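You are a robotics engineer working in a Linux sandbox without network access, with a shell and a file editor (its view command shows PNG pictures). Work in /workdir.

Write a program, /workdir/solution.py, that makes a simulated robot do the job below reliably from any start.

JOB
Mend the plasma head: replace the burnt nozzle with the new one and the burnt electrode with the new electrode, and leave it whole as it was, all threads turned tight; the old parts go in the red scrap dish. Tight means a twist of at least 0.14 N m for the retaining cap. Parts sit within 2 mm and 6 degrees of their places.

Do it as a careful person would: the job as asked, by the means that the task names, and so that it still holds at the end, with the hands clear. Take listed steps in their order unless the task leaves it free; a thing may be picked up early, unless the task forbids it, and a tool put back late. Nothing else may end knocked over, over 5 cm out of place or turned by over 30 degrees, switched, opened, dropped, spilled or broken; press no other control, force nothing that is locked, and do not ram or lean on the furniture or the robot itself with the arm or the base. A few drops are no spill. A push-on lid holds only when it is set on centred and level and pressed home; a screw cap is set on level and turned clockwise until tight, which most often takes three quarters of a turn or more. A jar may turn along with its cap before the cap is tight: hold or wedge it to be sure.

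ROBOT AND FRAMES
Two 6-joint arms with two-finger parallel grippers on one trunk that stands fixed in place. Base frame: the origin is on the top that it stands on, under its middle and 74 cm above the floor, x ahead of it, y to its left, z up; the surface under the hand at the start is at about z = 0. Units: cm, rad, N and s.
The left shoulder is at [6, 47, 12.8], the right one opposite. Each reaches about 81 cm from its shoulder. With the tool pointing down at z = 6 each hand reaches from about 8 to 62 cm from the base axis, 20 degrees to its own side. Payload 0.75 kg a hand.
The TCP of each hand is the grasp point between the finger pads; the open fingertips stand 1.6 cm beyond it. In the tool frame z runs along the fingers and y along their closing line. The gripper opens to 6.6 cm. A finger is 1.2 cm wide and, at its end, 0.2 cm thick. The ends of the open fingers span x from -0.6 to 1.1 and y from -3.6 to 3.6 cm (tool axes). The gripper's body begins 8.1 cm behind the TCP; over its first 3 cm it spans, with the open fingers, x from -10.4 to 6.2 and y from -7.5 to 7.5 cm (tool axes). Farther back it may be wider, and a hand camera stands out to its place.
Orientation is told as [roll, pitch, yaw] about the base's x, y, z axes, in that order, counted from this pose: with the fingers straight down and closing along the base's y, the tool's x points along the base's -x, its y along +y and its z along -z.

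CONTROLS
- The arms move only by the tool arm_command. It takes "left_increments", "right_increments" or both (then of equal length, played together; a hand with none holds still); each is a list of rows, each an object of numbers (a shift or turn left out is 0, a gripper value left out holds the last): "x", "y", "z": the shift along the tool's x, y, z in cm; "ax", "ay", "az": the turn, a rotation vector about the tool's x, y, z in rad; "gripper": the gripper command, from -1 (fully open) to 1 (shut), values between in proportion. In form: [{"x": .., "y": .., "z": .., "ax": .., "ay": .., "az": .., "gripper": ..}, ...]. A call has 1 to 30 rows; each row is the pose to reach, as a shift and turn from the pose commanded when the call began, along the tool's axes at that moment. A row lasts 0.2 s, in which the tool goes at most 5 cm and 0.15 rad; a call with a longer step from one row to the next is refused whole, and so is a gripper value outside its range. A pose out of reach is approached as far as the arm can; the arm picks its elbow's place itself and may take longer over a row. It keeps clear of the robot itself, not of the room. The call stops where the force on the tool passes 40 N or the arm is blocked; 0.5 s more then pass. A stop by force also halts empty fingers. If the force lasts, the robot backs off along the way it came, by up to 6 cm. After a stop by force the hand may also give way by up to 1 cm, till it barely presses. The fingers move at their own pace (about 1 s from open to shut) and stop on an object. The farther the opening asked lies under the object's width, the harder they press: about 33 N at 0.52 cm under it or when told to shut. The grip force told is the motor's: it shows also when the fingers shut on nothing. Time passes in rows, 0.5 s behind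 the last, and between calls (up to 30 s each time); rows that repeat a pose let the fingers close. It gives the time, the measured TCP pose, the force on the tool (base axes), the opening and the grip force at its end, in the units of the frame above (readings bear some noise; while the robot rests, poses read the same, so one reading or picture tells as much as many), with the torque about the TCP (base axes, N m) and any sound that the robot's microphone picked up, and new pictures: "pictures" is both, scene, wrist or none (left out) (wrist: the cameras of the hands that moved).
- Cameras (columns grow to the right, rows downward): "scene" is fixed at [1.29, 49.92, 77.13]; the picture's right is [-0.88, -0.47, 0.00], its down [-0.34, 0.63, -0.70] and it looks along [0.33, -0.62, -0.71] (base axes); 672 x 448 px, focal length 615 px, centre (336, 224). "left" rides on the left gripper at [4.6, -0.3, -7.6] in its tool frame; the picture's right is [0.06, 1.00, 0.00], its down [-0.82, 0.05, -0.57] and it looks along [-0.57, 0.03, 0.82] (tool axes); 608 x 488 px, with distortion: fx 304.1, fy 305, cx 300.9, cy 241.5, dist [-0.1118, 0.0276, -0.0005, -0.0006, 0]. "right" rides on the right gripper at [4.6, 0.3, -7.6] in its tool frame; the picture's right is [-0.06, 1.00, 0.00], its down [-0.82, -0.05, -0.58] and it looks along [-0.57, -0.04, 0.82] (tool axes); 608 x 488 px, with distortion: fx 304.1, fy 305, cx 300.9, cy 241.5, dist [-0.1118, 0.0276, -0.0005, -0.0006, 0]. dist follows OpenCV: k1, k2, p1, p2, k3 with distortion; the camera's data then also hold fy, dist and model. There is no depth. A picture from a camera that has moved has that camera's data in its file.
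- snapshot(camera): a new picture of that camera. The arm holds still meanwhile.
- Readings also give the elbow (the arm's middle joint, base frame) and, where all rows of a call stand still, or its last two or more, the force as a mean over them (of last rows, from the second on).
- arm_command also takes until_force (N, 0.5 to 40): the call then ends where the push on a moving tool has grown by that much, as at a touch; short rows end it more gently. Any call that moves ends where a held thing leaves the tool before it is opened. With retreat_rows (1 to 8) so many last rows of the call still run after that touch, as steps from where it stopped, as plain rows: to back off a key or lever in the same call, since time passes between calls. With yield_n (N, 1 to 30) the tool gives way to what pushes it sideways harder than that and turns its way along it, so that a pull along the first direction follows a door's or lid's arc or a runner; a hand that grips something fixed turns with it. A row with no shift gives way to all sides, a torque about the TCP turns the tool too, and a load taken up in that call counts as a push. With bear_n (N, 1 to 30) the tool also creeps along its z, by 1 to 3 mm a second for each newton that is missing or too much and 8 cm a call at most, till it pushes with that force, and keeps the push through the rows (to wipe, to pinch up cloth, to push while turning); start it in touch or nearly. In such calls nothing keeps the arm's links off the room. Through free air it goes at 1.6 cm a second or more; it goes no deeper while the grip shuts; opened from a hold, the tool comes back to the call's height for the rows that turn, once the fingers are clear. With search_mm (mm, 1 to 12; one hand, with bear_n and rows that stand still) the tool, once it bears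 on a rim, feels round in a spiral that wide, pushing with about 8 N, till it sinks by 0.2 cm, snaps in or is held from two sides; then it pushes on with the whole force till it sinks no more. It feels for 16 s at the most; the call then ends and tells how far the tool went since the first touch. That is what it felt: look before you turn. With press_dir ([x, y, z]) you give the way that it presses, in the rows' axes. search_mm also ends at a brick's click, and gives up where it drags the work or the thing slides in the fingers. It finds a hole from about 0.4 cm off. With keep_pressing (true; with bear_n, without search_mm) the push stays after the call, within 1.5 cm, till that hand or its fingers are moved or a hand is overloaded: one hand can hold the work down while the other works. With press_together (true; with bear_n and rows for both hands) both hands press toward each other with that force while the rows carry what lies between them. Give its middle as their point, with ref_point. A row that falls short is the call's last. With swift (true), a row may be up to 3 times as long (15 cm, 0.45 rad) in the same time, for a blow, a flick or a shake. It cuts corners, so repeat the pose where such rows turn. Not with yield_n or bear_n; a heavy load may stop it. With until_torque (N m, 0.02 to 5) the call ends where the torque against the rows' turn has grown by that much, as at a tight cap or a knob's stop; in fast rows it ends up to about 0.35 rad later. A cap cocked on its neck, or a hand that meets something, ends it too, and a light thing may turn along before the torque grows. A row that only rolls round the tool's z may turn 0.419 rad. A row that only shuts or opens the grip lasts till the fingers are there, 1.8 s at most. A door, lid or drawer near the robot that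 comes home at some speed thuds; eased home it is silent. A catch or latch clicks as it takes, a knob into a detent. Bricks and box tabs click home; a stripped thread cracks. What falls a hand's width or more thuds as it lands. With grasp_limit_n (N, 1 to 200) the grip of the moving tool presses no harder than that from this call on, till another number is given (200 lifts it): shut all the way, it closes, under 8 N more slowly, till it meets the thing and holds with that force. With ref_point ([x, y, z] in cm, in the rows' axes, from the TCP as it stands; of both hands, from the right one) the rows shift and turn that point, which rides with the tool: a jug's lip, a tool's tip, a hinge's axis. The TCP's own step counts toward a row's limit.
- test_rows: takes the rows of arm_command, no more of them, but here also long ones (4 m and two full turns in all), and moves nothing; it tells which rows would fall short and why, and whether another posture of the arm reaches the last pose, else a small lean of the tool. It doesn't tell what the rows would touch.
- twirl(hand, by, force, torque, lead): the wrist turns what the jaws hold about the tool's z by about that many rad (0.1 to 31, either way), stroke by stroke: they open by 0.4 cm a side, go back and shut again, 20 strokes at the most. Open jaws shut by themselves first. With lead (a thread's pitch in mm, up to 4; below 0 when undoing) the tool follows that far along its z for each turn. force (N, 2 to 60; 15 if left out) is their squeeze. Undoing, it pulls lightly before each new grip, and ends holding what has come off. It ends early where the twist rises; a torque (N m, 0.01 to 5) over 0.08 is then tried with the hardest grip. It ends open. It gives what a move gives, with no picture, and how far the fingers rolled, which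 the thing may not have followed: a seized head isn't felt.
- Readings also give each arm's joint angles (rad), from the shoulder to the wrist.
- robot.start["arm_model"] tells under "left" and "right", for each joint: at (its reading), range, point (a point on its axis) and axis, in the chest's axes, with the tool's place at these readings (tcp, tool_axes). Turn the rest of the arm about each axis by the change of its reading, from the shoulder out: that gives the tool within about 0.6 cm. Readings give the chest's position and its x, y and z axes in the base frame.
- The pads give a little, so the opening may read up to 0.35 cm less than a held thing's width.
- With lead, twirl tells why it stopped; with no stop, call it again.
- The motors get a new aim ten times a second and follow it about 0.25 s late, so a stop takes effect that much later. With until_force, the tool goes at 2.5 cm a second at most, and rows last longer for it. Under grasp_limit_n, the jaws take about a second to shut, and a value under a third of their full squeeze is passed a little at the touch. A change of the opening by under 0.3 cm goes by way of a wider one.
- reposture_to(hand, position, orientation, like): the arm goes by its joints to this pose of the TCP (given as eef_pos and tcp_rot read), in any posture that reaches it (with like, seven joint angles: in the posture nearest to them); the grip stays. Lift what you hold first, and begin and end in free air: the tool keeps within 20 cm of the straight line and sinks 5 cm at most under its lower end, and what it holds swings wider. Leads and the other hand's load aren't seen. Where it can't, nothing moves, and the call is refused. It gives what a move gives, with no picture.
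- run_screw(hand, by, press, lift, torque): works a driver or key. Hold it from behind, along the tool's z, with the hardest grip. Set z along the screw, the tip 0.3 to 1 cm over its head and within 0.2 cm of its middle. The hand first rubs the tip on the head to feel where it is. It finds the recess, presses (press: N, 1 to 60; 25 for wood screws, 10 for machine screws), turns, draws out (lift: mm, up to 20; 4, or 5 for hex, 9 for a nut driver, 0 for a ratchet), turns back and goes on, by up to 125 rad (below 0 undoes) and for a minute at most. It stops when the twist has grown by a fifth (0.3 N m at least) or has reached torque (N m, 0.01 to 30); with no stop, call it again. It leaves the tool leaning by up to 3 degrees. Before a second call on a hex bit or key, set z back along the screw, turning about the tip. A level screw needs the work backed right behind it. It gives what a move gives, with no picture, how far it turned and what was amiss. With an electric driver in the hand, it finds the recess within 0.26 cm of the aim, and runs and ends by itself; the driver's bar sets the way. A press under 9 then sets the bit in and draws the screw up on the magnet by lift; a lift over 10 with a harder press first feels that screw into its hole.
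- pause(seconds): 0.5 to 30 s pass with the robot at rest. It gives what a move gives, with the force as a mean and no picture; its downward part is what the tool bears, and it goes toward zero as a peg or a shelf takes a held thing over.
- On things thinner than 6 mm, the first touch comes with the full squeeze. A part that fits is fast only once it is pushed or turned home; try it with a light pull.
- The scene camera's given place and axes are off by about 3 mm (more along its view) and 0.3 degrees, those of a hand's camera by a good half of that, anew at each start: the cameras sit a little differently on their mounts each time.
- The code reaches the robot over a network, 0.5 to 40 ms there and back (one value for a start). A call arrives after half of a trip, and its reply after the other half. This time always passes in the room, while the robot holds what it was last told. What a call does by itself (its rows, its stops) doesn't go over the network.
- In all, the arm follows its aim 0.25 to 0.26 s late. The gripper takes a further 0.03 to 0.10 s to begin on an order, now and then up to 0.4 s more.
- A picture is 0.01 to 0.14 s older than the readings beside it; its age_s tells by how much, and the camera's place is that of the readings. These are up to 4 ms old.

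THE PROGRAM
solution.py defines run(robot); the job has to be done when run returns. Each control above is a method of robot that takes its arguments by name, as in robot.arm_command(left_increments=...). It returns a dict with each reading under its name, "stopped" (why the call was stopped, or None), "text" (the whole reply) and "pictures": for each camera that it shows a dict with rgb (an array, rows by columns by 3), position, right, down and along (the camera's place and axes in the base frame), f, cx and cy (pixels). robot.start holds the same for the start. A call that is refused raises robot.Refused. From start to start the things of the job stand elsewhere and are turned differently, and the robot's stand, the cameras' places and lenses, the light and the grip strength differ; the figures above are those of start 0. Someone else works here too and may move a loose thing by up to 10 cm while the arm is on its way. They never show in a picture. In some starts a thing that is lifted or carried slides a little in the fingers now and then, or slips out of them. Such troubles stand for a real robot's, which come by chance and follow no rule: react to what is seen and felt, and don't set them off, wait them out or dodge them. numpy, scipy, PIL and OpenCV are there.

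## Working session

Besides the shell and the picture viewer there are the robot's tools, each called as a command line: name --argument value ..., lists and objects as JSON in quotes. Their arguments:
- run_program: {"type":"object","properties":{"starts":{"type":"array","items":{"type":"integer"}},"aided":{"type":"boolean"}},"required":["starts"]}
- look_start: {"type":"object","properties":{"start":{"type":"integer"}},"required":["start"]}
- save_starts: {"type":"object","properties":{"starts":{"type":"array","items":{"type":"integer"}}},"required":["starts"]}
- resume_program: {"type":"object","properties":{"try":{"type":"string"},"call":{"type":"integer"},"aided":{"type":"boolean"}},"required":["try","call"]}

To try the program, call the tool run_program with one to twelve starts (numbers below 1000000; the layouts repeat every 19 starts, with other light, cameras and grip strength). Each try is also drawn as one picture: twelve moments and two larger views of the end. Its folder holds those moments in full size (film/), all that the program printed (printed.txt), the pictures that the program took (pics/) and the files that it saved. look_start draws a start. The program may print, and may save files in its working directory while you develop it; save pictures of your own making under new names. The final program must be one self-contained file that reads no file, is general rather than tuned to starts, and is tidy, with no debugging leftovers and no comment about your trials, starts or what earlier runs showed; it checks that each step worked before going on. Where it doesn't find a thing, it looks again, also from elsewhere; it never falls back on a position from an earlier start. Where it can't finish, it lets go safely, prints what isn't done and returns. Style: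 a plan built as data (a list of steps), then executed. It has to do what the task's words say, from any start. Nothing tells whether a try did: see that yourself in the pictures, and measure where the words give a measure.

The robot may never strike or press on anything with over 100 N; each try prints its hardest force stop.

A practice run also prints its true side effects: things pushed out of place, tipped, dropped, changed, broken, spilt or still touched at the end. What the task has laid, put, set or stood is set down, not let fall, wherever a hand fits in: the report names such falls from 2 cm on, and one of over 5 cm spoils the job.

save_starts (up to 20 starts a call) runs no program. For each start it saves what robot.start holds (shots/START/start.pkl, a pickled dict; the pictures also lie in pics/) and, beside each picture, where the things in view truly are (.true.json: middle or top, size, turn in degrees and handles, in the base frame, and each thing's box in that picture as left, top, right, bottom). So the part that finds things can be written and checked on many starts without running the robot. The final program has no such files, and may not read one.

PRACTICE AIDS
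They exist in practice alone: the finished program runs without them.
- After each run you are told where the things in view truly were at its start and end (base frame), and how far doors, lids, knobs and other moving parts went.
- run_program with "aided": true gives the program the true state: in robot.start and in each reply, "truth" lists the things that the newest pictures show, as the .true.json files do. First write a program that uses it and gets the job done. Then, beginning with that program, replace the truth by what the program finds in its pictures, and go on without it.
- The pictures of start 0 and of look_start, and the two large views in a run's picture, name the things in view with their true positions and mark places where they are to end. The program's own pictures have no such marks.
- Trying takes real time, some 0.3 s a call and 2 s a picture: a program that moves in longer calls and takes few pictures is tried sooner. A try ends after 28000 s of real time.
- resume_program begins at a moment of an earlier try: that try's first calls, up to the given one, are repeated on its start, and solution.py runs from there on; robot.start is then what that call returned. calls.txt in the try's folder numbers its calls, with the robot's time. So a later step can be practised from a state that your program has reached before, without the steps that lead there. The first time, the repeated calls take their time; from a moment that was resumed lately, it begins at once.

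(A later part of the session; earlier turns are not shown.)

run_program --starts '[71,61,62,64]' --aided true

```text
start 71: the program ran to its end; ended at 820 s after 485 calls; force stops 0; side effects: ts old electrode was dropped, not set down; ts old nozzle was dropped, not set down; picture: runs/031_start71/film.png
truly, at the start (base frame, cm): plasma head middle [39.7, 8.3, 5.6], turned -98.0 degrees; new electrode middle [15.4, 4.1, 2.3], turned 18.0 degrees; new nozzle middle [32.0, -26.3, 2.0], turned -167.0 degrees; retaining cap middle [39.7, 8.3, 12.3], turned -98.0 degrees; burnt nozzle middle [39.7, 8.3, 13.9], turned -98.0 degrees; red scrap dish top [25.3, 26.5, 0.4], turned -81.0 degrees; green spares tray middle [34.3, -11.2, 1.2], turned -89.0 degrees; red scrap dish middle [25.3, 26.5, 1.4], turned -81.0 degrees; die spring middle [12.0, 13.0, 1.1], turned -85.0 degrees; head leaflet middle [60.3, 8.7, 13.3], turned -92.0 degrees; insulating bush middle [22.0, 49.0, 1.3], turned -94.0 degrees
truly, at the end (base frame, cm): plasma head middle [39.7, 8.3, 5.6], turned -98.0 degrees; swirl ring middle [39.7, 8.4, 11.4], turned -98.0 degrees; new electrode middle [15.4, 4.1, 2.3], turned 18.0 degrees; new nozzle middle [32.0, -26.3, 2.0], turned -167.0 degrees; retaining cap middle [25.1, 7.0, 2.2], turned -54.0 degrees; burnt nozzle middle [27.1, 24.1, 1.7], turned -158.0 degrees; burnt electrode middle [27.8, 26.7, 1.1], turned -137.0 degrees; red scrap dish top [25.0, 26.4, 0.4], turned -82.0 degrees; insulating bush middle [22.0, 49.0, 1.3], turned -94.0 degrees; red scrap dish middle [25.0, 26.4, 1.4], turned -82.0 degrees; green spares tray middle [34.3, -11.2, 1.2], turned -89.0 degrees
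Trying to drop burnt nozzle: the burnt nozzle DROPPED.
Trying to drop burnt nozzle: the burnt nozzle DROPPED.
Trying to drop burnt nozzle: the burnt nozzle DROPPED.
Trying to drop burnt electrode: the burnt electrode DROPPED.
Trying to drop burnt electrode: the burnt electrode is not where it was.
Trying to drop burnt electrode: the burnt electrode DROPPED.
Trying to drop burnt electrode: the burnt electrode cannot be got at.
Trying to drop burnt electrode: the burnt electrode is not where it was.
Trying to drop burnt electrode: the burnt electrode cannot be got at.
Trying to drop burnt electrode: the burnt electrode cannot be got at.
Trying to drop burnt electrode: the burnt electrode cannot be got at.
Trying to drop burnt electrode: the burnt electrode is not where it was.
Trying to drop burnt electrode: the burnt electrode cannot be got at.
Not done: drop burnt electrode; drop burnt electrode; clear.

start 61: the program ran to its end; ended at 805 s after 506 calls; force stops 0; side effects: ts old nozzle was dropped, not set down; picture: runs/031_start61/film.png
truly, at the start (base frame, cm): plasma head middle [33.8, 10.4, 5.6], turned -103.0 degrees; new electrode middle [38.4, -20.7, 2.8], turned 72.0 degrees; new nozzle middle [9.0, -8.3, 2.0], turned -101.0 degrees; retaining cap middle [33.8, 10.4, 12.3], turned -103.0 degrees; burnt nozzle middle [33.8, 10.4, 13.9], turned -103.0 degrees; red scrap dish top [31.6, 27.5, 0.4], turned -99.0 degrees; green spares tray middle [34.0, -16.2, 1.2], turned -120.0 degrees; red scrap dish middle [31.6, 27.5, 1.4], turned -99.0 degrees; die spring middle [12.0, 13.0, 1.1], turned -85.0 degrees; die spring middle [10.0, -21.0, 1.1], turned -99.0 degrees; head leaflet middle [60.7, 10.7, 13.3], turned -91.0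 degrees; insulating bush middle [22.0, 49.0, 1.3], turned -94.0 degrees
truly, at the end (base frame, cm): plasma head middle [33.8, 10.4, 5.6], turned -103.0 degrees; swirl ring middle [33.9, 10.4, 11.4], turned -103.0 degrees; new electrode middle [38.4, -20.7, 2.8], turned 72.0 degrees; new nozzle middle [9.0, -8.3, 2.0], turned -101.0 degrees; retaining cap middle [19.1, 12.9, 2.2], turned -62.0 degrees; burnt nozzle middle [34.0, 25.7, 2.4], turned 149.0 degrees; burnt electrode middle [30.9, 28.3, 1.1], turned 55.0 degrees; red scrap dish top [31.6, 27.6, 0.4], turned -99.0 degrees; insulating bush middle [22.0, 49.0, 1.3], turned -94.0 degrees; red scrap dish middle [31.6, 27.6, 1.4], turned -99.0 degrees; green spares tray middle [34.0, -16.2, 1.2], turned -120.0 degrees; die spring middle [10.0, -21.0, 1.1], turned -99.0 degrees
Trying to drop burnt nozzle: the burnt nozzle DROPPED.
Trying to drop burnt nozzle: the burnt nozzle DROPPED.
Trying to drop burnt nozzle: the burnt nozzle DROPPED.
Trying to drop burnt electrode: the burnt electrode DROPPED.
Trying to drop burnt electrode: the burnt electrode DROPPED.
Trying to drop burnt electrode: the burnt electrode is not where it was.
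Trying to drop burnt electrode: the burnt electrode cannot be got at.
Trying to drop burnt electrode: the burnt electrode has slipped out of the fingers.
Trying to drop burnt electrode: the burnt electrode cannot be got at.
Trying to drop burnt electrode: the burnt electrode DROPPED.
Trying to drop burnt electrode: the burnt electrode is not where it was.
Trying to drop burnt electrode: the burnt electrode is not where it was.
Trying to drop burnt electrode: the burnt electrode is not where it was.
Trying to drop burnt electrode: the burnt electrode is not where it was.
The head is mended.

start 62: the program ran to its end; ended at 827 s after 476 calls; force stops 0; side effects: ts old electrode was dropped, not set down; ts old nozzle was dropped, not set down; picture: runs/031_start62/film.png
truly, at the start (base frame, cm): plasma head middle [35.6, -0.6, 5.6], turned -62.0 degrees; new electrode middle [20.1, -10.4, 2.3], turned -133.0 degrees; new nozzle middle [29.6, -22.8, 2.5], turned -17.0 degrees; retaining cap middle [35.6, -0.6, 12.3], turned -62.0 degrees; burnt nozzle middle [35.6, -0.6, 13.9], turned -62.0 degrees; red scrap dish top [25.2, 19.2, 0.4], turned -81.0 degrees; red scrap dish middle [25.2, 19.2, 1.4], turned -81.0 degrees; green spares tray middle [25.8, -26.5, 1.2], turned -61.0 degrees; head leaflet middle [59.0, -0.5, 13.3], turned -89.0 degrees; die spring middle [12.0, 3.0, 1.1], turned -85.0 degrees; insulating bush middle [22.0, 39.0, 1.3], turned -94.0 degrees
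truly, at the end (base frame, cm): plasma head middle [35.6, -0.6, 5.6], turned -62.0 degrees; swirl ring middle [35.6, -0.6, 11.4], turned -62.0 degrees; new electrode middle [20.1, -10.4, 2.3], turned -133.0 degrees; new nozzle middle [29.6, -22.8, 2.5], turned -17.0 degrees; retaining cap middle [33.9, -14.5, 2.2], turned -9.0 degrees; burnt nozzle middle [27.3, 15.5, 1.7], turned 36.0 degrees; burnt electrode middle [29.2, 16.9, 1.1], turned -173.0 degrees; red scrap dish top [25.6, 18.9, 0.4], turned -81.0 degrees; insulating bush middle [22.0, 39.0, 1.3], turned -94.0 degrees; green spares tray middle [25.8, -26.5, 1.2], turned -61.0 degrees; red scrap dish middle [25.6, 18.9, 1.4], turned -81.0 degrees
Trying to drop burnt nozzle: the burnt nozzle DROPPED.
Trying to drop burnt nozzle: the burnt nozzle DROPPED.
Trying to drop burnt nozzle: the burnt nozzle DROPPED.
Trying to drop burnt electrode: the burnt electrode DROPPED.
Trying to drop burnt electrode: the burnt electrode is not where it was.
Trying to drop burnt electrode: the burnt electrode cannot be got at.
Trying to drop burnt electrode: the burnt electrode is not where it was.
Trying to drop burnt electrode: the burnt electrode cannot be got at.
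Trying to drop burnt electrode: the burnt electrode has slipped out of the fingers.
Trying to drop burnt electrode: the burnt electrode DROPPED.
Trying to drop burnt electrode: the burnt electrode is not where it was.
Trying to drop burnt electrode: the burnt electrode cannot be got at.
Trying to drop burnt electrode: the burnt electrode is not where it was.
Trying to drop burnt electrode: the burnt electrode cannot be got at.
Trying to drop burnt electrode: the burnt electrode is not where it was.
Trying to drop burnt electrode: the burnt electrode cannot be got at.
Not done: drop burnt electrode; drop burnt electrode; clear.

start 64: the program ran to its end; ended at 728 s after 423 calls; force stops 0; side effects: ts old nozzle was dropped, not set down; picture: runs/031_start64/film.png
truly, at the start (base frame, cm): plasma head middle [35.4, 7.9, 5.6], turned -146.0 degrees; new electrode middle [37.8, -17.2, 2.8], turned 6.0 degrees; new nozzle middle [28.1, -18.5, 2.5], turned -138.0 degrees; retaining cap middle [35.4, 7.9, 12.3], turned -146.0 degrees; burnt nozzle middle [35.4, 7.9, 13.9], turned -146.0 degrees; red scrap dish top [24.0, 27.0, 0.4], turned -95.0 degrees; green spares tray middle [34.9, -14.4, 1.2], turned -122.0 degrees; die spring middle [12.0, 13.0, 1.1], turned -85.0 degrees; red scrap dish middle [24.0, 27.0, 1.4], turned -95.0 degrees; head leaflet middle [59.6, 14.5, 13.3], turned -89.0 degrees; die spring middle [10.0, -21.0, 1.1], turned -99.0 degrees
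truly, at the end (base frame, cm): plasma head middle [35.4, 7.9, 5.6], turned -146.0 degrees; swirl ring middle [35.4, 8.0, 11.4], turned -148.0 degrees; new electrode middle [37.8, -17.2, 2.8], turned 6.0 degrees; new nozzle middle [28.1, -18.5, 2.5], turned -138.0 degrees; retaining cap middle [21.7, 14.2, 2.2], turned -96.0 degrees; burnt nozzle middle [6.7, 35.8, 1.3], turned 110.0 degrees; burnt electrode middle [35.4, 7.9, 12.3], turned -146.0 degrees; red scrap dish top [24.0, 27.0, 0.4], turned -95.0 degrees; insulating bush middle [22.0, 49.0, 1.3], turned -94.0 degrees; red scrap dish middle [24.0, 27.0, 1.4], turned -95.0 degrees; green spares tray middle [34.9, -14.4, 1.2], turned -122.0 degrees; die spring middle [10.0, -21.0, 1.1], turned -99.0 degrees; head leaflet middle [59.6, 14.5, 13.3], turned -89.0 degrees; die spring middle [12.0, 13.0, 1.1], turned -85.0 degrees
Trying to drop burnt nozzle: the burnt nozzle has slipped out of the fingers.
Trying to drop burnt nozzle: the burnt nozzle DROPPED.
Trying to drop burnt nozzle: the burnt nozzle DROPPED.
Trying to drop burnt nozzle: the burnt nozzle is nowhere to be seen.
Trying to drop burnt nozzle: the burnt nozzle is not where it was.
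Trying to drop burnt nozzle: the burnt nozzle is not where it was.
Trying to drop burnt nozzle: the burnt nozzle is not where it was.
Trying to drop burnt nozzle: the burnt nozzle is not where it was.
Trying to drop burnt nozzle: the burnt nozzle is not where it was.
Trying to drop burnt nozzle: the burnt nozzle is not where it was.
Trying to drop burnt nozzle: the burnt nozzle is not where it was.
Not done: drop burnt nozzle; drop burnt nozzle; drop burnt electrode; drop burnt electrode; drop burnt electrode; clear.
```

```bash
cd /workdir && ls && wc -l src/*.py && ls runs | tail -20 && cat dev/story.sh && cat dev/build.sh
```

```text
dev
pics
runs
shots
solution.py
src
start0
view
  119 src/a_geometry.py
  182 src/b_shapes.py
  157 src/c_parts.py
  192 src/d_vision.py
   60 src/e_finding.py
  283 src/f_arm.py
  311 src/g_bench.py
  293 src/h_handling.py
   87 src/i_turning.py
  168 src/j_plan.py
 1852 total
028_start64
028_start65
028_start66
028_start67
028_start68
028_start69
028_start70
028_start71
029_start61
029_start62
029_start64
029_start71
030_start61
030_start62
030_start64
030_start71
031_start61
031_start62
031_start64
031_start71
#!/bin/bash
# story.sh RUN [N]: the recovery story without the moves
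sed -n '/DROPPED\|slipped/,$p' /workdir/runs/$1/trace.txt | grep -v "move<\|release<\|^ *[0-9]* snapshot\|fit see_loose<sight<close_in\|see_head" | sed 's/>> Trying to [a-z ]*: the/>>/; s/burnt //; s/      //' | head -${2:-24} | cut -c1-150
#!/bin/bash
cd /workdir
if [ "$1" = final ]; then cat src/*.py > solution.py; else cat src/*.py dev/trace.py $1 > solution.py; fi
python3 -m py_compile solution.py && wc -l solution.py; rm -rf __pycache__; date
```

```bash
cd /workdir && cat src/j_plan.py
```

```text
# ---------------------------------------------------------------------------------------------- steps

def survey(bench):
    bench.make_way()
    for arm in bench.arms:
        arm.calibrate_camera(arm.look())
    bench.locate(bench.head, bench.dish, bench.new_nozzle, bench.new_electrode)


def unscrew_cap(bench):
    wrench = Wrench(bench)
    if wrench.risen < 0.5:
        wrench.undo(THREAD_ANGLE)
    wrench.leave()
    if wrench.risen < 0.5:
        raise Trouble("the cap has not risen on its thread")


def set_cap_aside(bench):
    if bench.cap not in bench.loose_parts():
        set_aside(bench, bench.cap)


def dish_spot(bench, part, beyond):
    """So far beyond the dish's middle as seen from the arm, unless another part is there."""
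    middle = bench.dish.position + DISH_FLOOR * UP
    towards = bearing(bench.nearest_arm(middle).shoulder, middle)
    spots = [middle + beyond * heading(towards), *(middle + 2.8 * heading(towards + swing) for swing in range(6))]
    others = [other.middle for other in bench.loose_parts() if other is not part]
    return max(spots, key=lambda spot: min([3.5, *(apart(spot, other) for other in others)]))


def scrap(bench, part, beyond):
    """Set a burnt part down in the dish.  One that has dropped into it is taken up and set down as well."""
    def spot():
        return dish_spot(bench, part, beyond)
    if bench.is_in_dish(part) and part.fumbles > 3:
        print(f"The {part.name} has dropped into the dish, where the fingers do not fit round it.")
    elif part.was_dropped or not bench.is_in_dish(part):
        plan = fetch(bench, part, spot)
        arm = plan.arm
        bring(arm, plan.leaving, spot() + 11 * UP)
        bench.see_loose(arm, bench.dish, rough=True)
        bring(arm, plan.leaving, spot() + 4 * UP)
        bench.see_loose(arm, bench.dish)
        set_down(arm, plan.leaving, spot())
        bench.see_loose(arm, part)
    if not bench.is_in_dish(part):
        raise Trouble(f"the {part.name} is not in the dish")


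def fit_part(bench, part):
    if not bench.is_seated(part):
        plan = fetch(bench, part, lambda: bench.head.position + part.seat * UP)
        arm, short_of = plan.arm, 6 * plan.leaving[:, 2] * [1, 1, 0]
        bring(arm, plan.leaving, bench.head.position + (part.stops[0] + 1.0) * UP - short_of)
        insert(bench, arm)
        if not bench.see_mounted(arm, part, bench.see_head(arm)):
            raise Missing(part)
    if not bench.is_seated(part):
        raise Trouble(f"the {part.name} does not sit right")


def tighten_cap(bench):
    wrench = Wrench(bench)
    wrench.tighten()
    wrench.leave()
    if wrench.risen > 0.3:
        raise Stuck("the cap has stuck before the end of its thread")


def clear_hands(bench):
    bench.make_way()


# ------------------------------------------------------------------------------- setting things right

def find_again(bench, thing):
    """Look for a thing that has been moved or has fallen.  A part last near the head is first looked for on it."""
    if thing not in bench.parts or thing.place is None:
        return bench.locate(thing)
    last = thing.place
    if apart(thing.position, bench.head.position) < 8:
        arm = bench.nearest_arm(bench.head.position)
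        bench.seat(thing)
        if bench.see_mounted(arm, thing, look_at_head(bench, arm), maybe_cocked=thing.is_hollow):
            return None
        bench.mount(thing, None)
    thing.place = last
    return bench.trace(thing)


def turn_cap_back(bench):
    wrench = Wrench(bench)
    wrench.undo(3.5)
    wrench.leave()


def recover(bench, trouble):
    """Get the hands clear; then find what went missing, ease a stuck cap, or set down what is held, to take it
    afresh."""
    for arm in bench.arms:
        arm.withdraw()
    if isinstance(trouble, Fumbled) and trouble.thing.is_lying:
        trouble.thing.fumbles += 1
    if isinstance(trouble, Missing):
        find_again(bench, trouble.thing)
    elif isinstance(trouble, Stuck) and bench.cap in bench.mounted:
        turn_cap_back(bench)
    else:
        for arm in bench.arms:
            if arm.held:
                set_aside(bench, arm.held)


def give_up(bench):
    for _ in range(3):
        with suppress(Trouble):
            recover(bench, None)
            return clear_hands(bench)


# ----------------------------------------------------------------------------------------------- plan

TRIES = 9
Step = namedtuple("Step", "what action arguments", defaults=((),))


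def make_plan(bench):
    """Each action checks its own result, and raises Trouble if that is not as it should be."""
    return [
        Step("find the head, the dish and the new parts", survey),
        Step("unscrew the cap", unscrew_cap),
        Step("set the cap aside", set_cap_aside),
        Step("put the burnt nozzle in the dish", scrap, (bench.burnt_nozzle, 2.8)),
        Step("put the burnt electrode in the dish", scrap, (bench.burnt_electrode, -1.5)),
        Step("put the new electrode in", fit_part, (bench.new_electrode,)),
        Step("put the new nozzle on", fit_part, (bench.new_nozzle,)),
        Step("put the cap on", fit_part, (bench.cap,)),
        Step("screw the cap tight", tighten_cap),
        Step("take the hands away", clear_hands),
    ]


def carry_out(bench, step):
    """Tells whether the step was done, at once or after setting right what went wrong."""
    last_trouble = None
    for _ in range(TRIES):
        try:
            if last_trouble:
                recover(bench, last_trouble)
            step.action(bench, *step.arguments)
            return True
        except Trouble as trouble:
            print(f"Trying to {step.what}: {trouble}.")
            last_trouble = trouble
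    return False


def run(robot):
    bench = Bench(robot)
    plan = make_plan(bench)
    for index, step in enumerate(plan):
        if not carry_out(bench, step):
            give_up(bench)
            print("Not done:", "; ".join(later.what for later in plan[index:]) + ".")
            return
    print("The head is mended.")
```

```bash
cd /workdir && cat src/h_handling.py
```

```text
# ------------------------------------------------------------------------------------------ handling

HOVER = 6.5
UP_ON_HEAD = 9.0
LEAST_FRICTION = 4.0
LEANS = np.arange(0, 0.85, 0.1)
SWINGS = 0.35 * np.arange(-6, 7)
Carry = namedtuple("Carry", "cost arm taking leaving")


def grasp_pose(part, foot, rotation, pinch=PINCH):
    return pose(foot + part.pinch * UP - rotation @ pinch, rotation)


def erect_over(arm, foot):
    """The tool pose that has the held part upright with its foot at that point."""
    place = arm.tool @ arm.grip
    return shifted(turned_about(arm.tool, turn_onto(place[:3, 2], UP), place[:3, 3]), foot - place[:3, 3])


def eased(bench, part, tool):
    """For a part that lies near something, the grasp moved aside as far as the open fingers allow."""
    if not part.is_lying or bench.clearance(tool, part) > 0.3:
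        return tool
    options = [shifted(tool, shift * tool[:3, 1] * [1, 1, 0]) for shift in (0, 0.3, -0.3, 0.55, -0.55, 0.8, -0.8)]
    return max(options, key=lambda option: min(bench.clearance(option, part), 0.1))


def best_turn(bench, arm, part, foot, lean, swings=SWINGS, roll=0.0):
    """The cost and the rotation of the handiest way to have the fingers at a part there with that lean."""
    options = []
    rise = part.stops[0] - foot[2] if foot[2] > UP_ON_HEAD else HOVER
    for swing in swings:
        centred = grasp_pose(part, foot, tool_rotation(bearing(arm.shoulder, foot) + swing, lean, roll))
        tool = eased(bench, part, centred)
        room = bench.clearance(tool, part)
        if room > 0:
            room -= apart(tool[:3, 3], centred[:3, 3])
            cost = 0.15 * abs(swing) + 2 * abs(roll) + 0.3 * max(0, 2.5 - room) + 2 * max(0, 0.5 - room)
            options.append((cost, swing, tool))
    for cost, _, tool in sorted(options, key=lambda option: option[:2]):
        high = shifted(tool, rise * UP)
        if arm.reaches(high) and arm.reaches(tool):
            return cost + (0 if arm.reaches(high, least_bend=0.8) else 0.25), tool[:3, :3]
    return None


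def plan_carry(bench, part, target):
    """The arm and the tool rotations that take a part from where it is to rest on a point, or None."""
    holder = bench.holder(part)
    if holder:
        leaving = leaving_turn(bench, holder, part, target, np.arctan2(-holder.grip[0, 2], -holder.grip[2, 2]))
        return leaving and Carry(leaving[0], holder, None, leaving[1])
    if part.is_lying:
        plans = plans_off_its_side(bench, part, target) if target[2] < UP_ON_HEAD else ()
        return min(plans, key=lambda plan: plan.cost, default=None)
    best = None
    for lean in LEANS:
        for arm in sorted(bench.arms, key=lambda arm: apart(arm.shoulder, target)):
            if best and best.cost <= lean:
                return best
            leaving = best_turn(bench, arm, part, target, lean)
            taking = leaving and best_turn(bench, arm, part, centred_foot(part), lean)
            if taking and (best is None or lean + taking[0] + leaving[0] < best.cost):
                best = Carry(lean + taking[0] + leaving[0], arm, taking[1], leaving[1])
    return best


def plans_off_its_side(bench, part, target):
    """The ways to carry a part that lies.  Rolled about the part, the hand gets a finger in closer to a wall."""
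    foot, axis = centred_foot(part), bearing((0, 0), part.place[:2, 2]) + part.endwise * np.pi / 2
    rolls = np.array([0] if part.endwise else [0, 1, -1]) * min(0.3 * part.shape.radius, 0.45)
    for arm, tip_way, lean in product(bench.arms, (1, -1), (0, 0.3, -0.3, 0.55, part.righting[0])):
        swing = wrapped(axis + np.arccos(tip_way) - bearing(arm.shoulder, foot))
        takings = filter(None, (best_turn(bench, arm, part, foot, lean, [swing], roll) for roll in rolls))
        taking = min(takings, key=lambda option: option[0], default=None)
        leaving = taking and leaving_turn(bench, arm, part, target, lean + tip_way * (np.pi / 2 + part.droop))
        if leaving:
            yield Carry(abs(lean) + taking[0] + leaving[0], arm, taking[1], leaving[1])


def leaving_turn(bench, arm, part, target, lean):
    """The cost and the rotation to leave a part that would be upright at that lean of the tool.  If it cannot
    be stood, it is laid; and if it is still needed, in such a way that it can be taken and stood from there."""
    if target[2] > UP_ON_HEAD:
        return best_turn(bench, arm, part, target, lean)
    foot, tip_way, swings = target + (part.shape.radius - part.pinch) * UP, np.sign(lean), SWINGS
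    if part.endwise:
        return best_turn(bench, arm, part, foot, 0.0)
    if -0.5 < lean < (0.9 if part.is_burnt else 1.15):
        return best_turn(bench, arm, part, target, min(lean, part.righting[1]))
    if not part.is_burnt:
        swings = [wrapped(swing + np.arccos(tip_way)) for swing in (0.7, -0.7, 1.4, -1.4, 2.1, -2.1)
                  if best_turn(bench, arm, part, foot, part.righting[0] - 0.1, [swing])]
    laying = best_turn(bench, arm, part, foot, lean - tip_way * (np.pi / 2 + part.droop), swings)
    return laying and (laying[0] + 3, laying[1])


def look_at_head(bench, arm):
    """Take a picture of the whole head, from which the arm also takes its bearings."""
    bench.make_way(arm)
    arm.stand_off(bench.head.position, 0.2)
    return bench.see_head(arm, rough=True)


def approach(bench, arm, part, rotation):
    """Bring the open hand over a part and look.  Tells whether the part is still about as it was."""
    expected = part.place
    if not arm.levelled:
        look_at_head(bench, arm)
    bench.make_way(arm)
    rise = max(part.stops[0] - part.position[2], 5) if part in bench.mounted else HOVER
    arm.travel(arm.within_reach(grasp_pose(part, centred_foot(part) + rise * UP, rotation)), opening_for(part))
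    sight(bench, arm, part, rough=True)
    return apart(part.position, expected[:3, 3]) < 2 and np.linalg.norm((part.place - expected)[:3, 2]) < 0.15


def pick_up(bench, part, target):
    """Get a part into a hand in such a way that it can be left at the target, which is given as a function.
    Gives the plan for that, or None if there is no such way."""
    for _ in range(4):
        plan = plan_carry(bench, part, target())
        if plan is None or plan.arm.held is part:
            return plan
        if approach(bench, plan.arm, part, plan.taking):
            close_in(bench, plan.arm, part, plan.taking)
            grasp(plan.arm, part)
            lift(bench, plan.arm)
            return plan
    raise Trouble(f"the {part.name} does not stay in one place")


def fetch(bench, part, target):
    """Pick a part up for a target, first setting it aside if it has to be stood up or is too far off."""
    for _ in range(4):
        plan = pick_up(bench, part, target)
        if plan:
            return plan
        set_aside(bench, part)
    raise Trouble(f"the {part.name} cannot be carried there from where it is")


def centred_foot(part):
    """Where the part's foot would be if it stood upright under its pinch."""
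    return carry(part.place, part.pinch * UP) - part.pinch * UP


def sight(bench, arm, part, rough=False):
    if part not in bench.mounted:
        bench.see_loose(arm, part, rough)
    else:
        bench.see_mounted(arm, part, bench.see_head(arm, rough))


def close_in(bench, arm, part, rotation):
    """Bring the open fingers down round a part, looking just over its top and again beside it."""
    def goal():
        return eased(bench, part, grasp_pose(part, centred_foot(part), rotation))
    over = shifted(goal(), (part.shape.height - part.pinch + 1.0) * UP)
    arm.settle(arm.within_reach(over), sideways=0.25, height=0.4)
    sight(bench, arm, part)
    arm.settle(shifted(goal(), 0.5 * UP), sideways=0.12, height=0.25)
    sight(bench, arm, part)
    arm.settle(goal())


def shut_on(arm, part):
    arm.shut(part.squeeze)
    if abs(arm.opening - part.width + 0.1) > 0.35:
        raise Fumbled(part, "is not between the fingers as it should be")


def grasp(arm, part):
    """Shut the fingers, which centres the part between them and turns it flat against them."""
    shut_on(arm, part)
    grip = inverse(arm.tool) @ part.place
    pinch, flat = carry(grip, part.pinch * UP), [0, 1, 0] if part.endwise else [1, 0, 1]
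    grip = turned_about(grip, turn_onto(grip[:3, 2], grip[:3, 2] * flat), pinch)
    arm.held, arm.grip = part, shifted(grip, (0, -pinch[1], 0))


def lift(bench, arm):
    """Try the held part with a light pull, and draw it straight up until it is clear.  A nozzle goes higher,
    so that a swirl ring wedged in it comes loose at the electrode's tip and slides back."""
    part, low = arm.held, arm.tool
    arm.move(shifted(low, 1.2 * UP), step=CREEP, free=False)
    if arm.tool[2, 3] < low[2, 3] + 0.35:
        arm.move(low, free=False)
        arm.release(opening_for(part))
        raise Stuck(f"the {part.name} does not come free")
    path = [shifted(low, (part.stops[0] - part.position[2] if part in bench.mounted else 3.0) * UP)]
    if part in bench.mounted and part in bench.nozzles:
        path.append(arm.within_reach(shifted(path[0], 2 * UP)))
    bench.mount(part, None)
    arm.move(*path, step=0.5, free=False)


def resting_on(arm, rotation, point):
    """The tool pose with that rotation that has the held part's lowest edge just on a point."""
    place = pose(rotation=rotation) @ arm.grip
    x, y, _ = carry(place, arm.held.pinch * UP)
    return pose(point - (x, y, carry(place, rings(arm.held.shape.corners))[:, 2].min()), rotation)


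def bring(arm, rotation, point):
    arm.travel(arm.within_reach(resting_on(arm, rotation, point)))


def set_down(arm, rotation, point):
    """Lower the held part until it is borne, which shows as the hand staying behind or being pushed up; let go."""
    part = arm.held
    arm.settle(resting_on(arm, rotation, point + 0.9 * UP), sideways=0.3, height=0.2)
    above, friction = arm.tool, None
    for depth in np.arange(0.5, 3.3, 0.3):
        arm.move(shifted(above, -depth * UP), step=CREEP, free=False)
        friction = friction or max(arm.upthrust, LEAST_FRICTION)
        if arm.tool[2, 3] > above[2, 3] - depth + 0.3 or arm.upthrust > friction + 5:
            break
    part.place = resting_on(arm, rotation, point) @ arm.grip
    if not part.is_lying:
        part.place = pose(part.position)
    let_go(arm, part)
    part.was_dropped, part.fumbles = False, 0


def let_go(arm, part):
    arm.release(opening_for(part))
    arm.move(arm.within_reach(shifted(arm.tool, (part.shape.height - part.pinch + 2) * UP)), free=False)


def set_aside(bench, part):
    """Leave a part on a free spot of the bench."""
    plans = ((spot, plan_carry(bench, part, spot)) for spot in bench.free_spots()[:50])
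    costs = [(plan.cost + 0.02 * apart(spot, bench.head.position), spot)
             for spot, plan in islice(filter(lambda option: option[1], plans), 30 if part.is_lying else 10)]
    spot = min(costs, key=lambda option: option[0])[1] if costs else None
    plan = pick_up(bench, part, lambda: spot) if costs else None
    if plan is None:
        if part in bench.loose_parts():
            raise Fumbled(part, "cannot be got at")
        raise Trouble(f"there is no way to set the {part.name} aside")
    arm = plan.arm
    bring(arm, plan.leaving, spot + 3 * UP)
    set_down(arm, plan.leaving, spot)
    arm.stand_off(spot, -0.1)
    bench.see_loose(arm, part, rough=True)


def watch(bench, arm, bias):
    """Where the held part's foot is from the head's, less the bias, and how the part tilts."""
    if not bench.see_held(arm, bench.see_head(arm)):
        raise Trouble(f"the {arm.held.name} cannot be made out in the fingers")
    return arm.held.position - bench.head.position - bias, tilt_of(arm.held.place)


def line_up(bench, arm, bias, height, sideways):
    for _ in range(5):
        arm.settle(erect_over(arm, bench.head.position + bias + height * UP), arm.grip[:3, 3], sideways, height=0.2)
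        offset, tilt = watch(bench, arm, bias)
        if np.hypot(*offset[:2]) < sideways + 0.03 and tilt < 0.04:
            return


def push_home(bench, arm, bias):
    """Feed the held part down the head's axis.  Tells whether it went all the way."""
    for height in arm.held.pushes:
        for _ in range(2):
            arm.move(erect_over(arm, bench.head.position + bias + height * UP), step=CREEP, free=False)
            offset, tilt = watch(bench, arm, bias)
            if offset[2] < height + 0.28 or tilt > 0.12:
                break
        if offset[2] > height + 0.28 or tilt > 0.12:
            return False
    return True


def insert(bench, arm):
    """Put the held part on the head.  The camera judges distance worst, so further tries aim farther and nearer."""
    part = arm.held
    bench.see_held(arm, bench.see_head(arm, rough=True))
    for height in part.stops[:-1]:
        line_up(bench, arm, np.zeros(3), height, 0.15)
    for bias in np.outer((0, 0.12, -0.12, 0, 0.25, -0.25), unit(-arm.tool[:3, 0] * [1, 1, 0])):
        line_up(bench, arm, bias, part.stops[-1], 0.06)
        if push_home(bench, arm, bias):
            bench.seat(part)
            let_go(arm, part)
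            return
        arm.move(shifted(arm.tool, (part.stops[-1] - part.position[2]) * UP), step=0.5, free=False)
        watch(bench, arm, bias)
    raise Trouble(f"the {part.name} does not go in")
```

```bash
cd /workdir && cat src/g_bench.py
```

```text
# ------------------------------------------------------------------------------------ knowing the bench

Block = namedtuple("Block", "place half_x half_y rounding top")
MAST = Block(pose(), 0, 0, 6.0, 14.0)
HAND_OUTLINE = np.array([(x, y, -8.1) for x in (-6, 0, 6.2) for y in (-7.5, -4, 0, 4, 7.5)]
                        + [(-10.4, y, -8.1) for y in (-3, 0, 3)] + [(6.5, 0, -6.5)])
FINGER_OUTLINE = np.array([(x + flare * up, 0.2 + 0.46 * up, 1.6 - up) for x, flare in ((-0.1, -0.36), (0.9, 0.19))
                           for up in (0, 0.5, 1, 1.5, 2, 2.6, 4, 6.1)])
BACK_OF_BENCH = 42.0
PAD_SHADOWS = 0.4
SLIP_SWINGS = 0.14 * np.arange(-4, 5)
COCKINGS = [np.zeros(3)] + [tilt * heading(yaw) for tilt in (0.15, 0.3) for yaw in np.arange(8) * np.pi / 4]
LOOKOUTS = (((34, 20), (19, 20)), ((34, 2), (19, 2)), ((36, 36), (30, -10)))


class Bench:
    """Where things are, kept up to date from pictures."""

    def __init__(self, robot):
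        self.robot = robot
        self.arms = [Arm(robot, side) for side in ("left", "right")]
        self.head, self.dish, self.cap = plasma_head(), scrap_dish(), retaining_cap()
        self.burnt_nozzle = nozzle("burnt nozzle", SOOT, BURNT_TINT)
        self.burnt_electrode = electrode("burnt electrode", SOOT, BURNT_TINT, pinch=3.5)
        self.new_nozzle = nozzle("new nozzle", COPPER, COPPER_TINT)
        self.new_electrode = electrode("new electrode", COPPER, COPPER_TINT, pinch=3.0)
        self.nozzles = [self.burnt_nozzle, self.new_nozzle]
        self.parts = [self.burnt_electrode, self.new_electrode, *self.nozzles, self.cap]
        self.mounted = {}
        self.seat(self.burnt_electrode)
        self.seat(self.burnt_nozzle)
        self.mount(self.cap, pose(CAP_SCREWED_HOME * UP))

    def seat(self, part):
        self.mount(part, pose(part.seat * UP))

    def mount(self, part, offset):
        """Note a part's pose on the head, or with None that it is off."""
        self.mounted.pop(part, None)
        if offset is not None:
            self.mounted[part] = offset
        self.head.shape = self.assembly()
        capped = self.cap in self.mounted
        self.head.patch = carry(self.mounted[self.cap], self.cap.patch) if capped else THREAD_PATCH
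        self.put_head(self.head.place)

    def put_head(self, place):
        self.head.place = place
        for part, offset in self.mounted.items():
            part.place = None if place is None else place @ offset

    def assembly(self, without=None):
        """The head with what shows of the parts on it."""
        shown = {part: offset for part, offset in self.mounted.items() if part is not without}
        if any(part in self.mounted for part in self.nozzles):
            outer = [(part.shape, offset) for part, offset in shown.items() if part.is_hollow]
            return Group(HEAD, *outer)
        return Group(HEAD, SWIRL_RING, *((part.shape, offset) for part, offset in shown.items()))

    def nearest_arm(self, point):
        return min(self.arms, key=lambda arm: apart(arm.shoulder, point))

    def holder(self, part):
        return next((arm for arm in self.arms if arm.held is part), None)

    def loose_parts(self):
        return [part for part in self.parts
                if part.place is not None and part not in self.mounted and not self.holder(part)]

    def is_seated(self, part):
        offset = self.mounted.get(part)
        return offset is not None and abs(offset[2, 3] - part.seat) < 0.4 and tilt_of(offset) < 0.1

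    def over_dish(self, point):
        return np.abs(carry(inverse(self.dish.place), point)[:2]).max() < DISH_INSIDE

    def is_in_dish(self, part):
        return part in self.loose_parts() and self.over_dish(part.middle)

    def obstacles(self, thing, arm=None):
        """What may hide a thing."""
        found = []
        if thing is not self.head and self.head.place is not None:
            found.append((self.assembly(without=thing), self.head.place))
        if thing in self.parts and thing.was_dropped:
            found.append((DISH_WALLS, self.dish.place))
        if arm:
            found.append(arm.fingers())
            if arm.held not in (None, thing):
                found.append((arm.held.shape, arm.tool @ arm.grip))
        return found

    def ground(self, point):
        """The height of what a part would rest on there."""
        if (np.abs(carry(inverse(self.head.place), point)[:2]) < BASE_PLATE[:2]).all():
            return BASE_PLATE[2]
        return DISH_FLOOR if self.dish.place is not None and self.over_dish(point) else 0.0

    def make_way(self, arm=None):
        for other in self.arms:
            if other is not arm:
                other.go_home()

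    # Looking from afar

    def scene(self):
        self.make_way()
        return View(self.robot.snapshot(camera="scene")["pictures"]["scene"])

    def spot(self, view, thing, arm=None):
        """Look for a thing all over a picture, passing over what is known to be another."""
        obstacles = self.obstacles(thing, arm)
        if thing not in self.parts:
            return next(iter(search(view, thing, obstacles)), None)
        others = [part for part in self.loose_parts() if part is not thing]
        for found in search(view, thing, obstacles + [(HEAD_TOP, self.head.place)], self.ground):
            middle = carry(found.place, thing.shape.height / 2 * UP)
            if found.share > 0.8 or all(apart(middle, other.middle) > other.shape.radius + 0.5 for other in others):
                return found
        return None

    def locate(self, *things):
        """Find things with the scene camera, and what it does not show with the hands' cameras."""
        view = self.scene()
        for thing in things:
            self._note(thing, self.spot(view, thing) or self._look_round(thing))

    def trace(self, part):
        """Find a part that has been moved or has fallen, and then what it may have pushed or knocked over."""
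        last = part.position
        part.may_have_fallen()
        self._note(part, self._look_round(part))
        if apart(part.position, self.dish.position) < 13:
            arm = self.nearest_arm(self.dish.position)
            self.make_way(arm)
            arm.stand_off((self.dish.position + part.position) / 2, -0.1)
            self.see_loose(arm, self.dish, rough=True)
            self.see_loose(arm, part, rough=True)
        for other in self.loose_parts():
            near = min(apart(other.position, last), apart(other.position, part.position)) < 7
            if other is not part and near:
                other.may_have_fallen()
                self._note(other, self._look_round(other))

    def _look_round(self, thing):
        """The best fit of a thing from the hands' cameras, which begin where it last was."""
        lookouts = [(arm, np.array([x, np.sign(arm.shoulder[1]) * y, 0]))
                    for pair in LOOKOUTS for arm in self.arms[::-1] for x, y in pair]
        if thing.place is not None:
            lookouts.sort(key=lambda lookout: apart(lookout[1], thing.position))
            lookouts.insert(0, (self.nearest_arm(thing.position), thing.position))
        finds = []
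        for arm, point in lookouts:
            self.make_way(arm)
            arm.stand_off(point, -0.1)
            finds += filter(None, [self.spot(arm.look(), thing, arm)])
            if finds and finds[-1].share > SURE_SHARE:
                break
        return max(finds, key=lambda found: found.share, default=None)

    def _note(self, thing, found):
        if found is None:
            raise Missing(thing, "is nowhere to be seen")
        if thing is self.head:
            self.put_head(pose(found.place[:3, 3] * [1, 1, 0], turn(bearing((0, 0), found.place[:2, 0]) * UP)))
        else:
            thing.place = found.place

    # Looking from close by

    def see_head(self, arm, rough=False):
        """Take a picture and fit the head in it.  As the head stands upright on the bench, whatever tilt and
        height it seems to have are errors of the arm."""
        view, centre = arm.look(), arm.tool[:3, 3]
        found = Fit(self.head.place, 0, 0)
        if not rough:
            found = self._fit_bare_head(arm, view, found.place, centre, [0.2] * 3 + [0.012, 0.012, 0.04])
        if found.share < 0.75 or not convincing(found, 25):
            anew = self._fit_bare_head(arm, view, self._rough_head(arm, view), centre, [0.3] * 3 + [0.03] * 3)
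            if anew.share > found.share + 0.07 or not convincing(found, 25):
                found = anew
        if not convincing(found, 25):
            raise Missing(self.head)
        error = turn(turn_onto(found.place[:3, 2], UP))
        if not arm.levelled:
            yaw = turn_of(self.head.place[:3, :3] @ (error @ found.place[:3, :3]).T)[2]
            error = turn(np.clip(yaw, -0.11, 0.11) * UP) @ error
        place = turned_about(found.place, turn_of(error), centre)
        arm.true_up(error, -place[2, 3])
        self.put_head(shifted(place, -place[2, 3] * UP))
        view.camera = arm.tool @ arm.mount
        return view

    def _fit_bare_head(self, arm, view, guess, pivot, spread, span=0):
        covers = [(SWIRL_RING, guess), *((part.shape, guess @ offset) for part, offset in self.mounted.items())]
        return fit(HEAD, guess, [(view, self.obstacles(self.head, arm) + covers)], pivot, spread, span)

    def _rough_head(self, arm, view):
        """About where the head is.  An error in the arm's tilt shifts its base against its top in the picture."""
        def fitted(guess, span):
            return fit(self.head.shape, guess, [(view, self.obstacles(self.head, arm))], arm.tool[:3, 3],
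                       [1] * 3 + [0.03 if arm.levelled else 0.07] * 2 + [0.07], span)
        found = fitted(self.head.place, 50)
        if found.share < 0.75:
            swung = self._fit_bare_head(arm, view, found.place, carry(found.place, 12 * UP), [0.1] * 6, span=30)
            found = max(found, fitted(swung.place, 12), key=lambda trial: trial.merit)
        return found.place

    def see_mounted(self, arm, part, view, maybe_cocked=False):
        """Find how a part sits on the head.  Tells whether it shows there."""
        obstacles = self.obstacles(part, arm)

        def fitted(guess, span, sideways, tilt):
            return fit(part.shape, guess, [(view, obstacles)], carry(guess, 1.5 * UP),
                       [sideways, sideways, 0.4, tilt, tilt, 0.001], span)
        found = fitted(part.place, 12, 0.04, 0.03)
        if maybe_cocked and found.share < SURE_SHARE:
            others = [self.head.place @ turned_about(pose(height * UP), tilt, (height + 2) * UP)
                      for height in part.seat + np.arange(0, 2.2, 0.7) for tilt in COCKINGS]
            trials = [fitted(*trial, 0.15, 0.08) for trial in shortlist(view, part.shape, others, obstacles, 0.3, 5)]
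            found = max([found, *(trial for trial in trials if trial.share > 0.6)], key=lambda trial: trial.merit)
        if convincing(found):
            self.mount(part, inverse(self.head.place) @ found.place)
        return convincing(found)

    def see_loose(self, arm, thing, rough=False):
        """Take a picture and fit a thing in it where it last was, and if that is rough also wherever it shows."""
        view = arm.look()
        spotted = self.spot(view, thing, arm) if rough else None
        spread = [0.6, 0.6, 0.4, 0.03, 0.03, 0.05] if rough else [0.3, 0.3, 0.2, 0.02, 0.02, 0.05]
        fits = [fit(thing.shape, guess.place, [(view, self.obstacles(thing, arm))], guess.place[:3, 3], spread, 16)
                for guess in (spotted, thing) if guess]
        found = max(filter(convincing, fits), key=lambda trial: trial.merit, default=None)
        if found is None:
            raise Missing(thing)
        thing.place = found.place

    def see_held(self, arm, view):
        """Find how the held part sits in the fingers, where it may have slid or swung.  Tells whether it shows."""
        part, tool = arm.held, arm.tool
        obstacles = self.obstacles(part) + [(fingers_shape(arm.opening - PAD_SHADOWS), tool)]
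        pinch, last = carry(tool, PINCH), tool @ arm.grip

        def fitted(guess, span):
            return fit(part.shape, guess, [(view, obstacles)], pinch, [0.25, 0.05, 0.25, 0.04, 0.07, 0.002], span,
                       tool[:3, :3])
        found = fitted(last, 0)
        others = [turned_about(pose(pinch - height * last[:3, 2], last[:3, :3]), swing * tool[:3, 1], pinch)
                  for height in np.arange(part.pinch - 0.8, part.shape.height, 0.4) for swing in SLIP_SWINGS]
        trials = (fitted(*trial) for trial in shortlist(view, part.shape, others, obstacles, 0.15, 5))
        other = max(filter(convincing, trials), key=lambda trial: trial.share, default=found)
        if other.share > found.share + 0.07:
            found = other
        if found.share > 0.3:
            arm.grip = inverse(tool) @ found.place
        part.place = tool @ arm.grip
        return found.share > 0.3

    # Room

    def blocks(self, pinch, without):
        """What stands in the way of fingers that shut on that point, as boxes with rounded corners."""
        head, dish = self.head.place, self.dish.place
        blocks = [MAST, Block(head, *BASE_PLATE[:2], 0, BASE_PLATE[2]), Block(head, 3.5, 3.5, 0, 5.0)]
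        if apart(pinch, self.head.position) > 2:
            blocks.append(Block(head, 0, 0, 2.6, 16.0))
        if self.over_dish(pinch):
            blocks += [Block(dish @ side @ pose((DISH_INSIDE + 3, 0, 0)), 3, 9, 0, 2.8) for side in DISH_SIDES]
        else:
            blocks.append(Block(dish, 6.5, 6.5, 0, 2.8))
        for part in self.loose_parts():
            if part is not without:
                radius, half = part.shape.radius, part.shape.height / 2
                along = pose(part.middle, turn(bearing((0, 0), part.place[:2, 2]) * UP))
                blocks.append(Block(along, half, radius, 0, part.middle[2] + radius) if part.is_lying
                              else Block(along, 0, 0, radius, part.middle[2] + half))
        return blocks

    def clearance(self, tool, part):
        """How far the open hand stays from everything but the part that it is at."""
        jaws = FINGER_OUTLINE + [0, opening_for(part) / 2, 0]
        points = carry(tool, np.vstack([HAND_OUTLINE, jaws, jaws * [1, -1, 1]]))
        body = points[:len(HAND_OUTLINE)]
        gaps = [np.maximum(BACK_OF_BENCH - body[:, 0], body[:, 2] - 8).min()]
        for block in self.blocks(carry(tool, PINCH), without=part):
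            outside = np.abs(carry(inverse(block.place), points)[:, :2]) - (block.half_x, block.half_y)
            sideways = np.linalg.norm(outside.clip(0), axis=1) - block.rounding
            gaps.append(np.maximum(sideways, points[:, 2] - block.top).min())
        return float(min(gaps))

    def free_spots(self):
        """Places on the bench with room to stand a part, the handiest first."""
        grid = np.stack(np.meshgrid(np.arange(4.0, 48), np.arange(-40.0, 41), [0.0], indexing="ij"), axis=-1)[:, :, 0]
        room = room_map(self.scene(), grid)
        taken = [(self.head.position, 9), (self.dish.position, 8), *((part.middle, 4) for part in self.loose_parts())]
        for point, radius in taken:
            room = np.minimum(room, np.linalg.norm((grid - point)[..., :2], axis=-1) - radius)
        distance = np.linalg.norm(grid - self.head.position, axis=-1)
        cost = distance + 6 * np.maximum(6 - room, 0) + 2 * np.maximum(grid[..., 0] - self.head.position[0], 0)
        spots = []
        for index in np.argsort(cost, axis=None):
            point = grid.reshape(-1, 3)[index]
            if room.flat[index] >= 3.5 and all(apart(point, other) > 3 for other in spots):
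                spots.append(point)
        return spots


def opening_for(part):
    return min(part.width + (1.3 if part.is_lying else 2.2), WIDE_OPEN)
```

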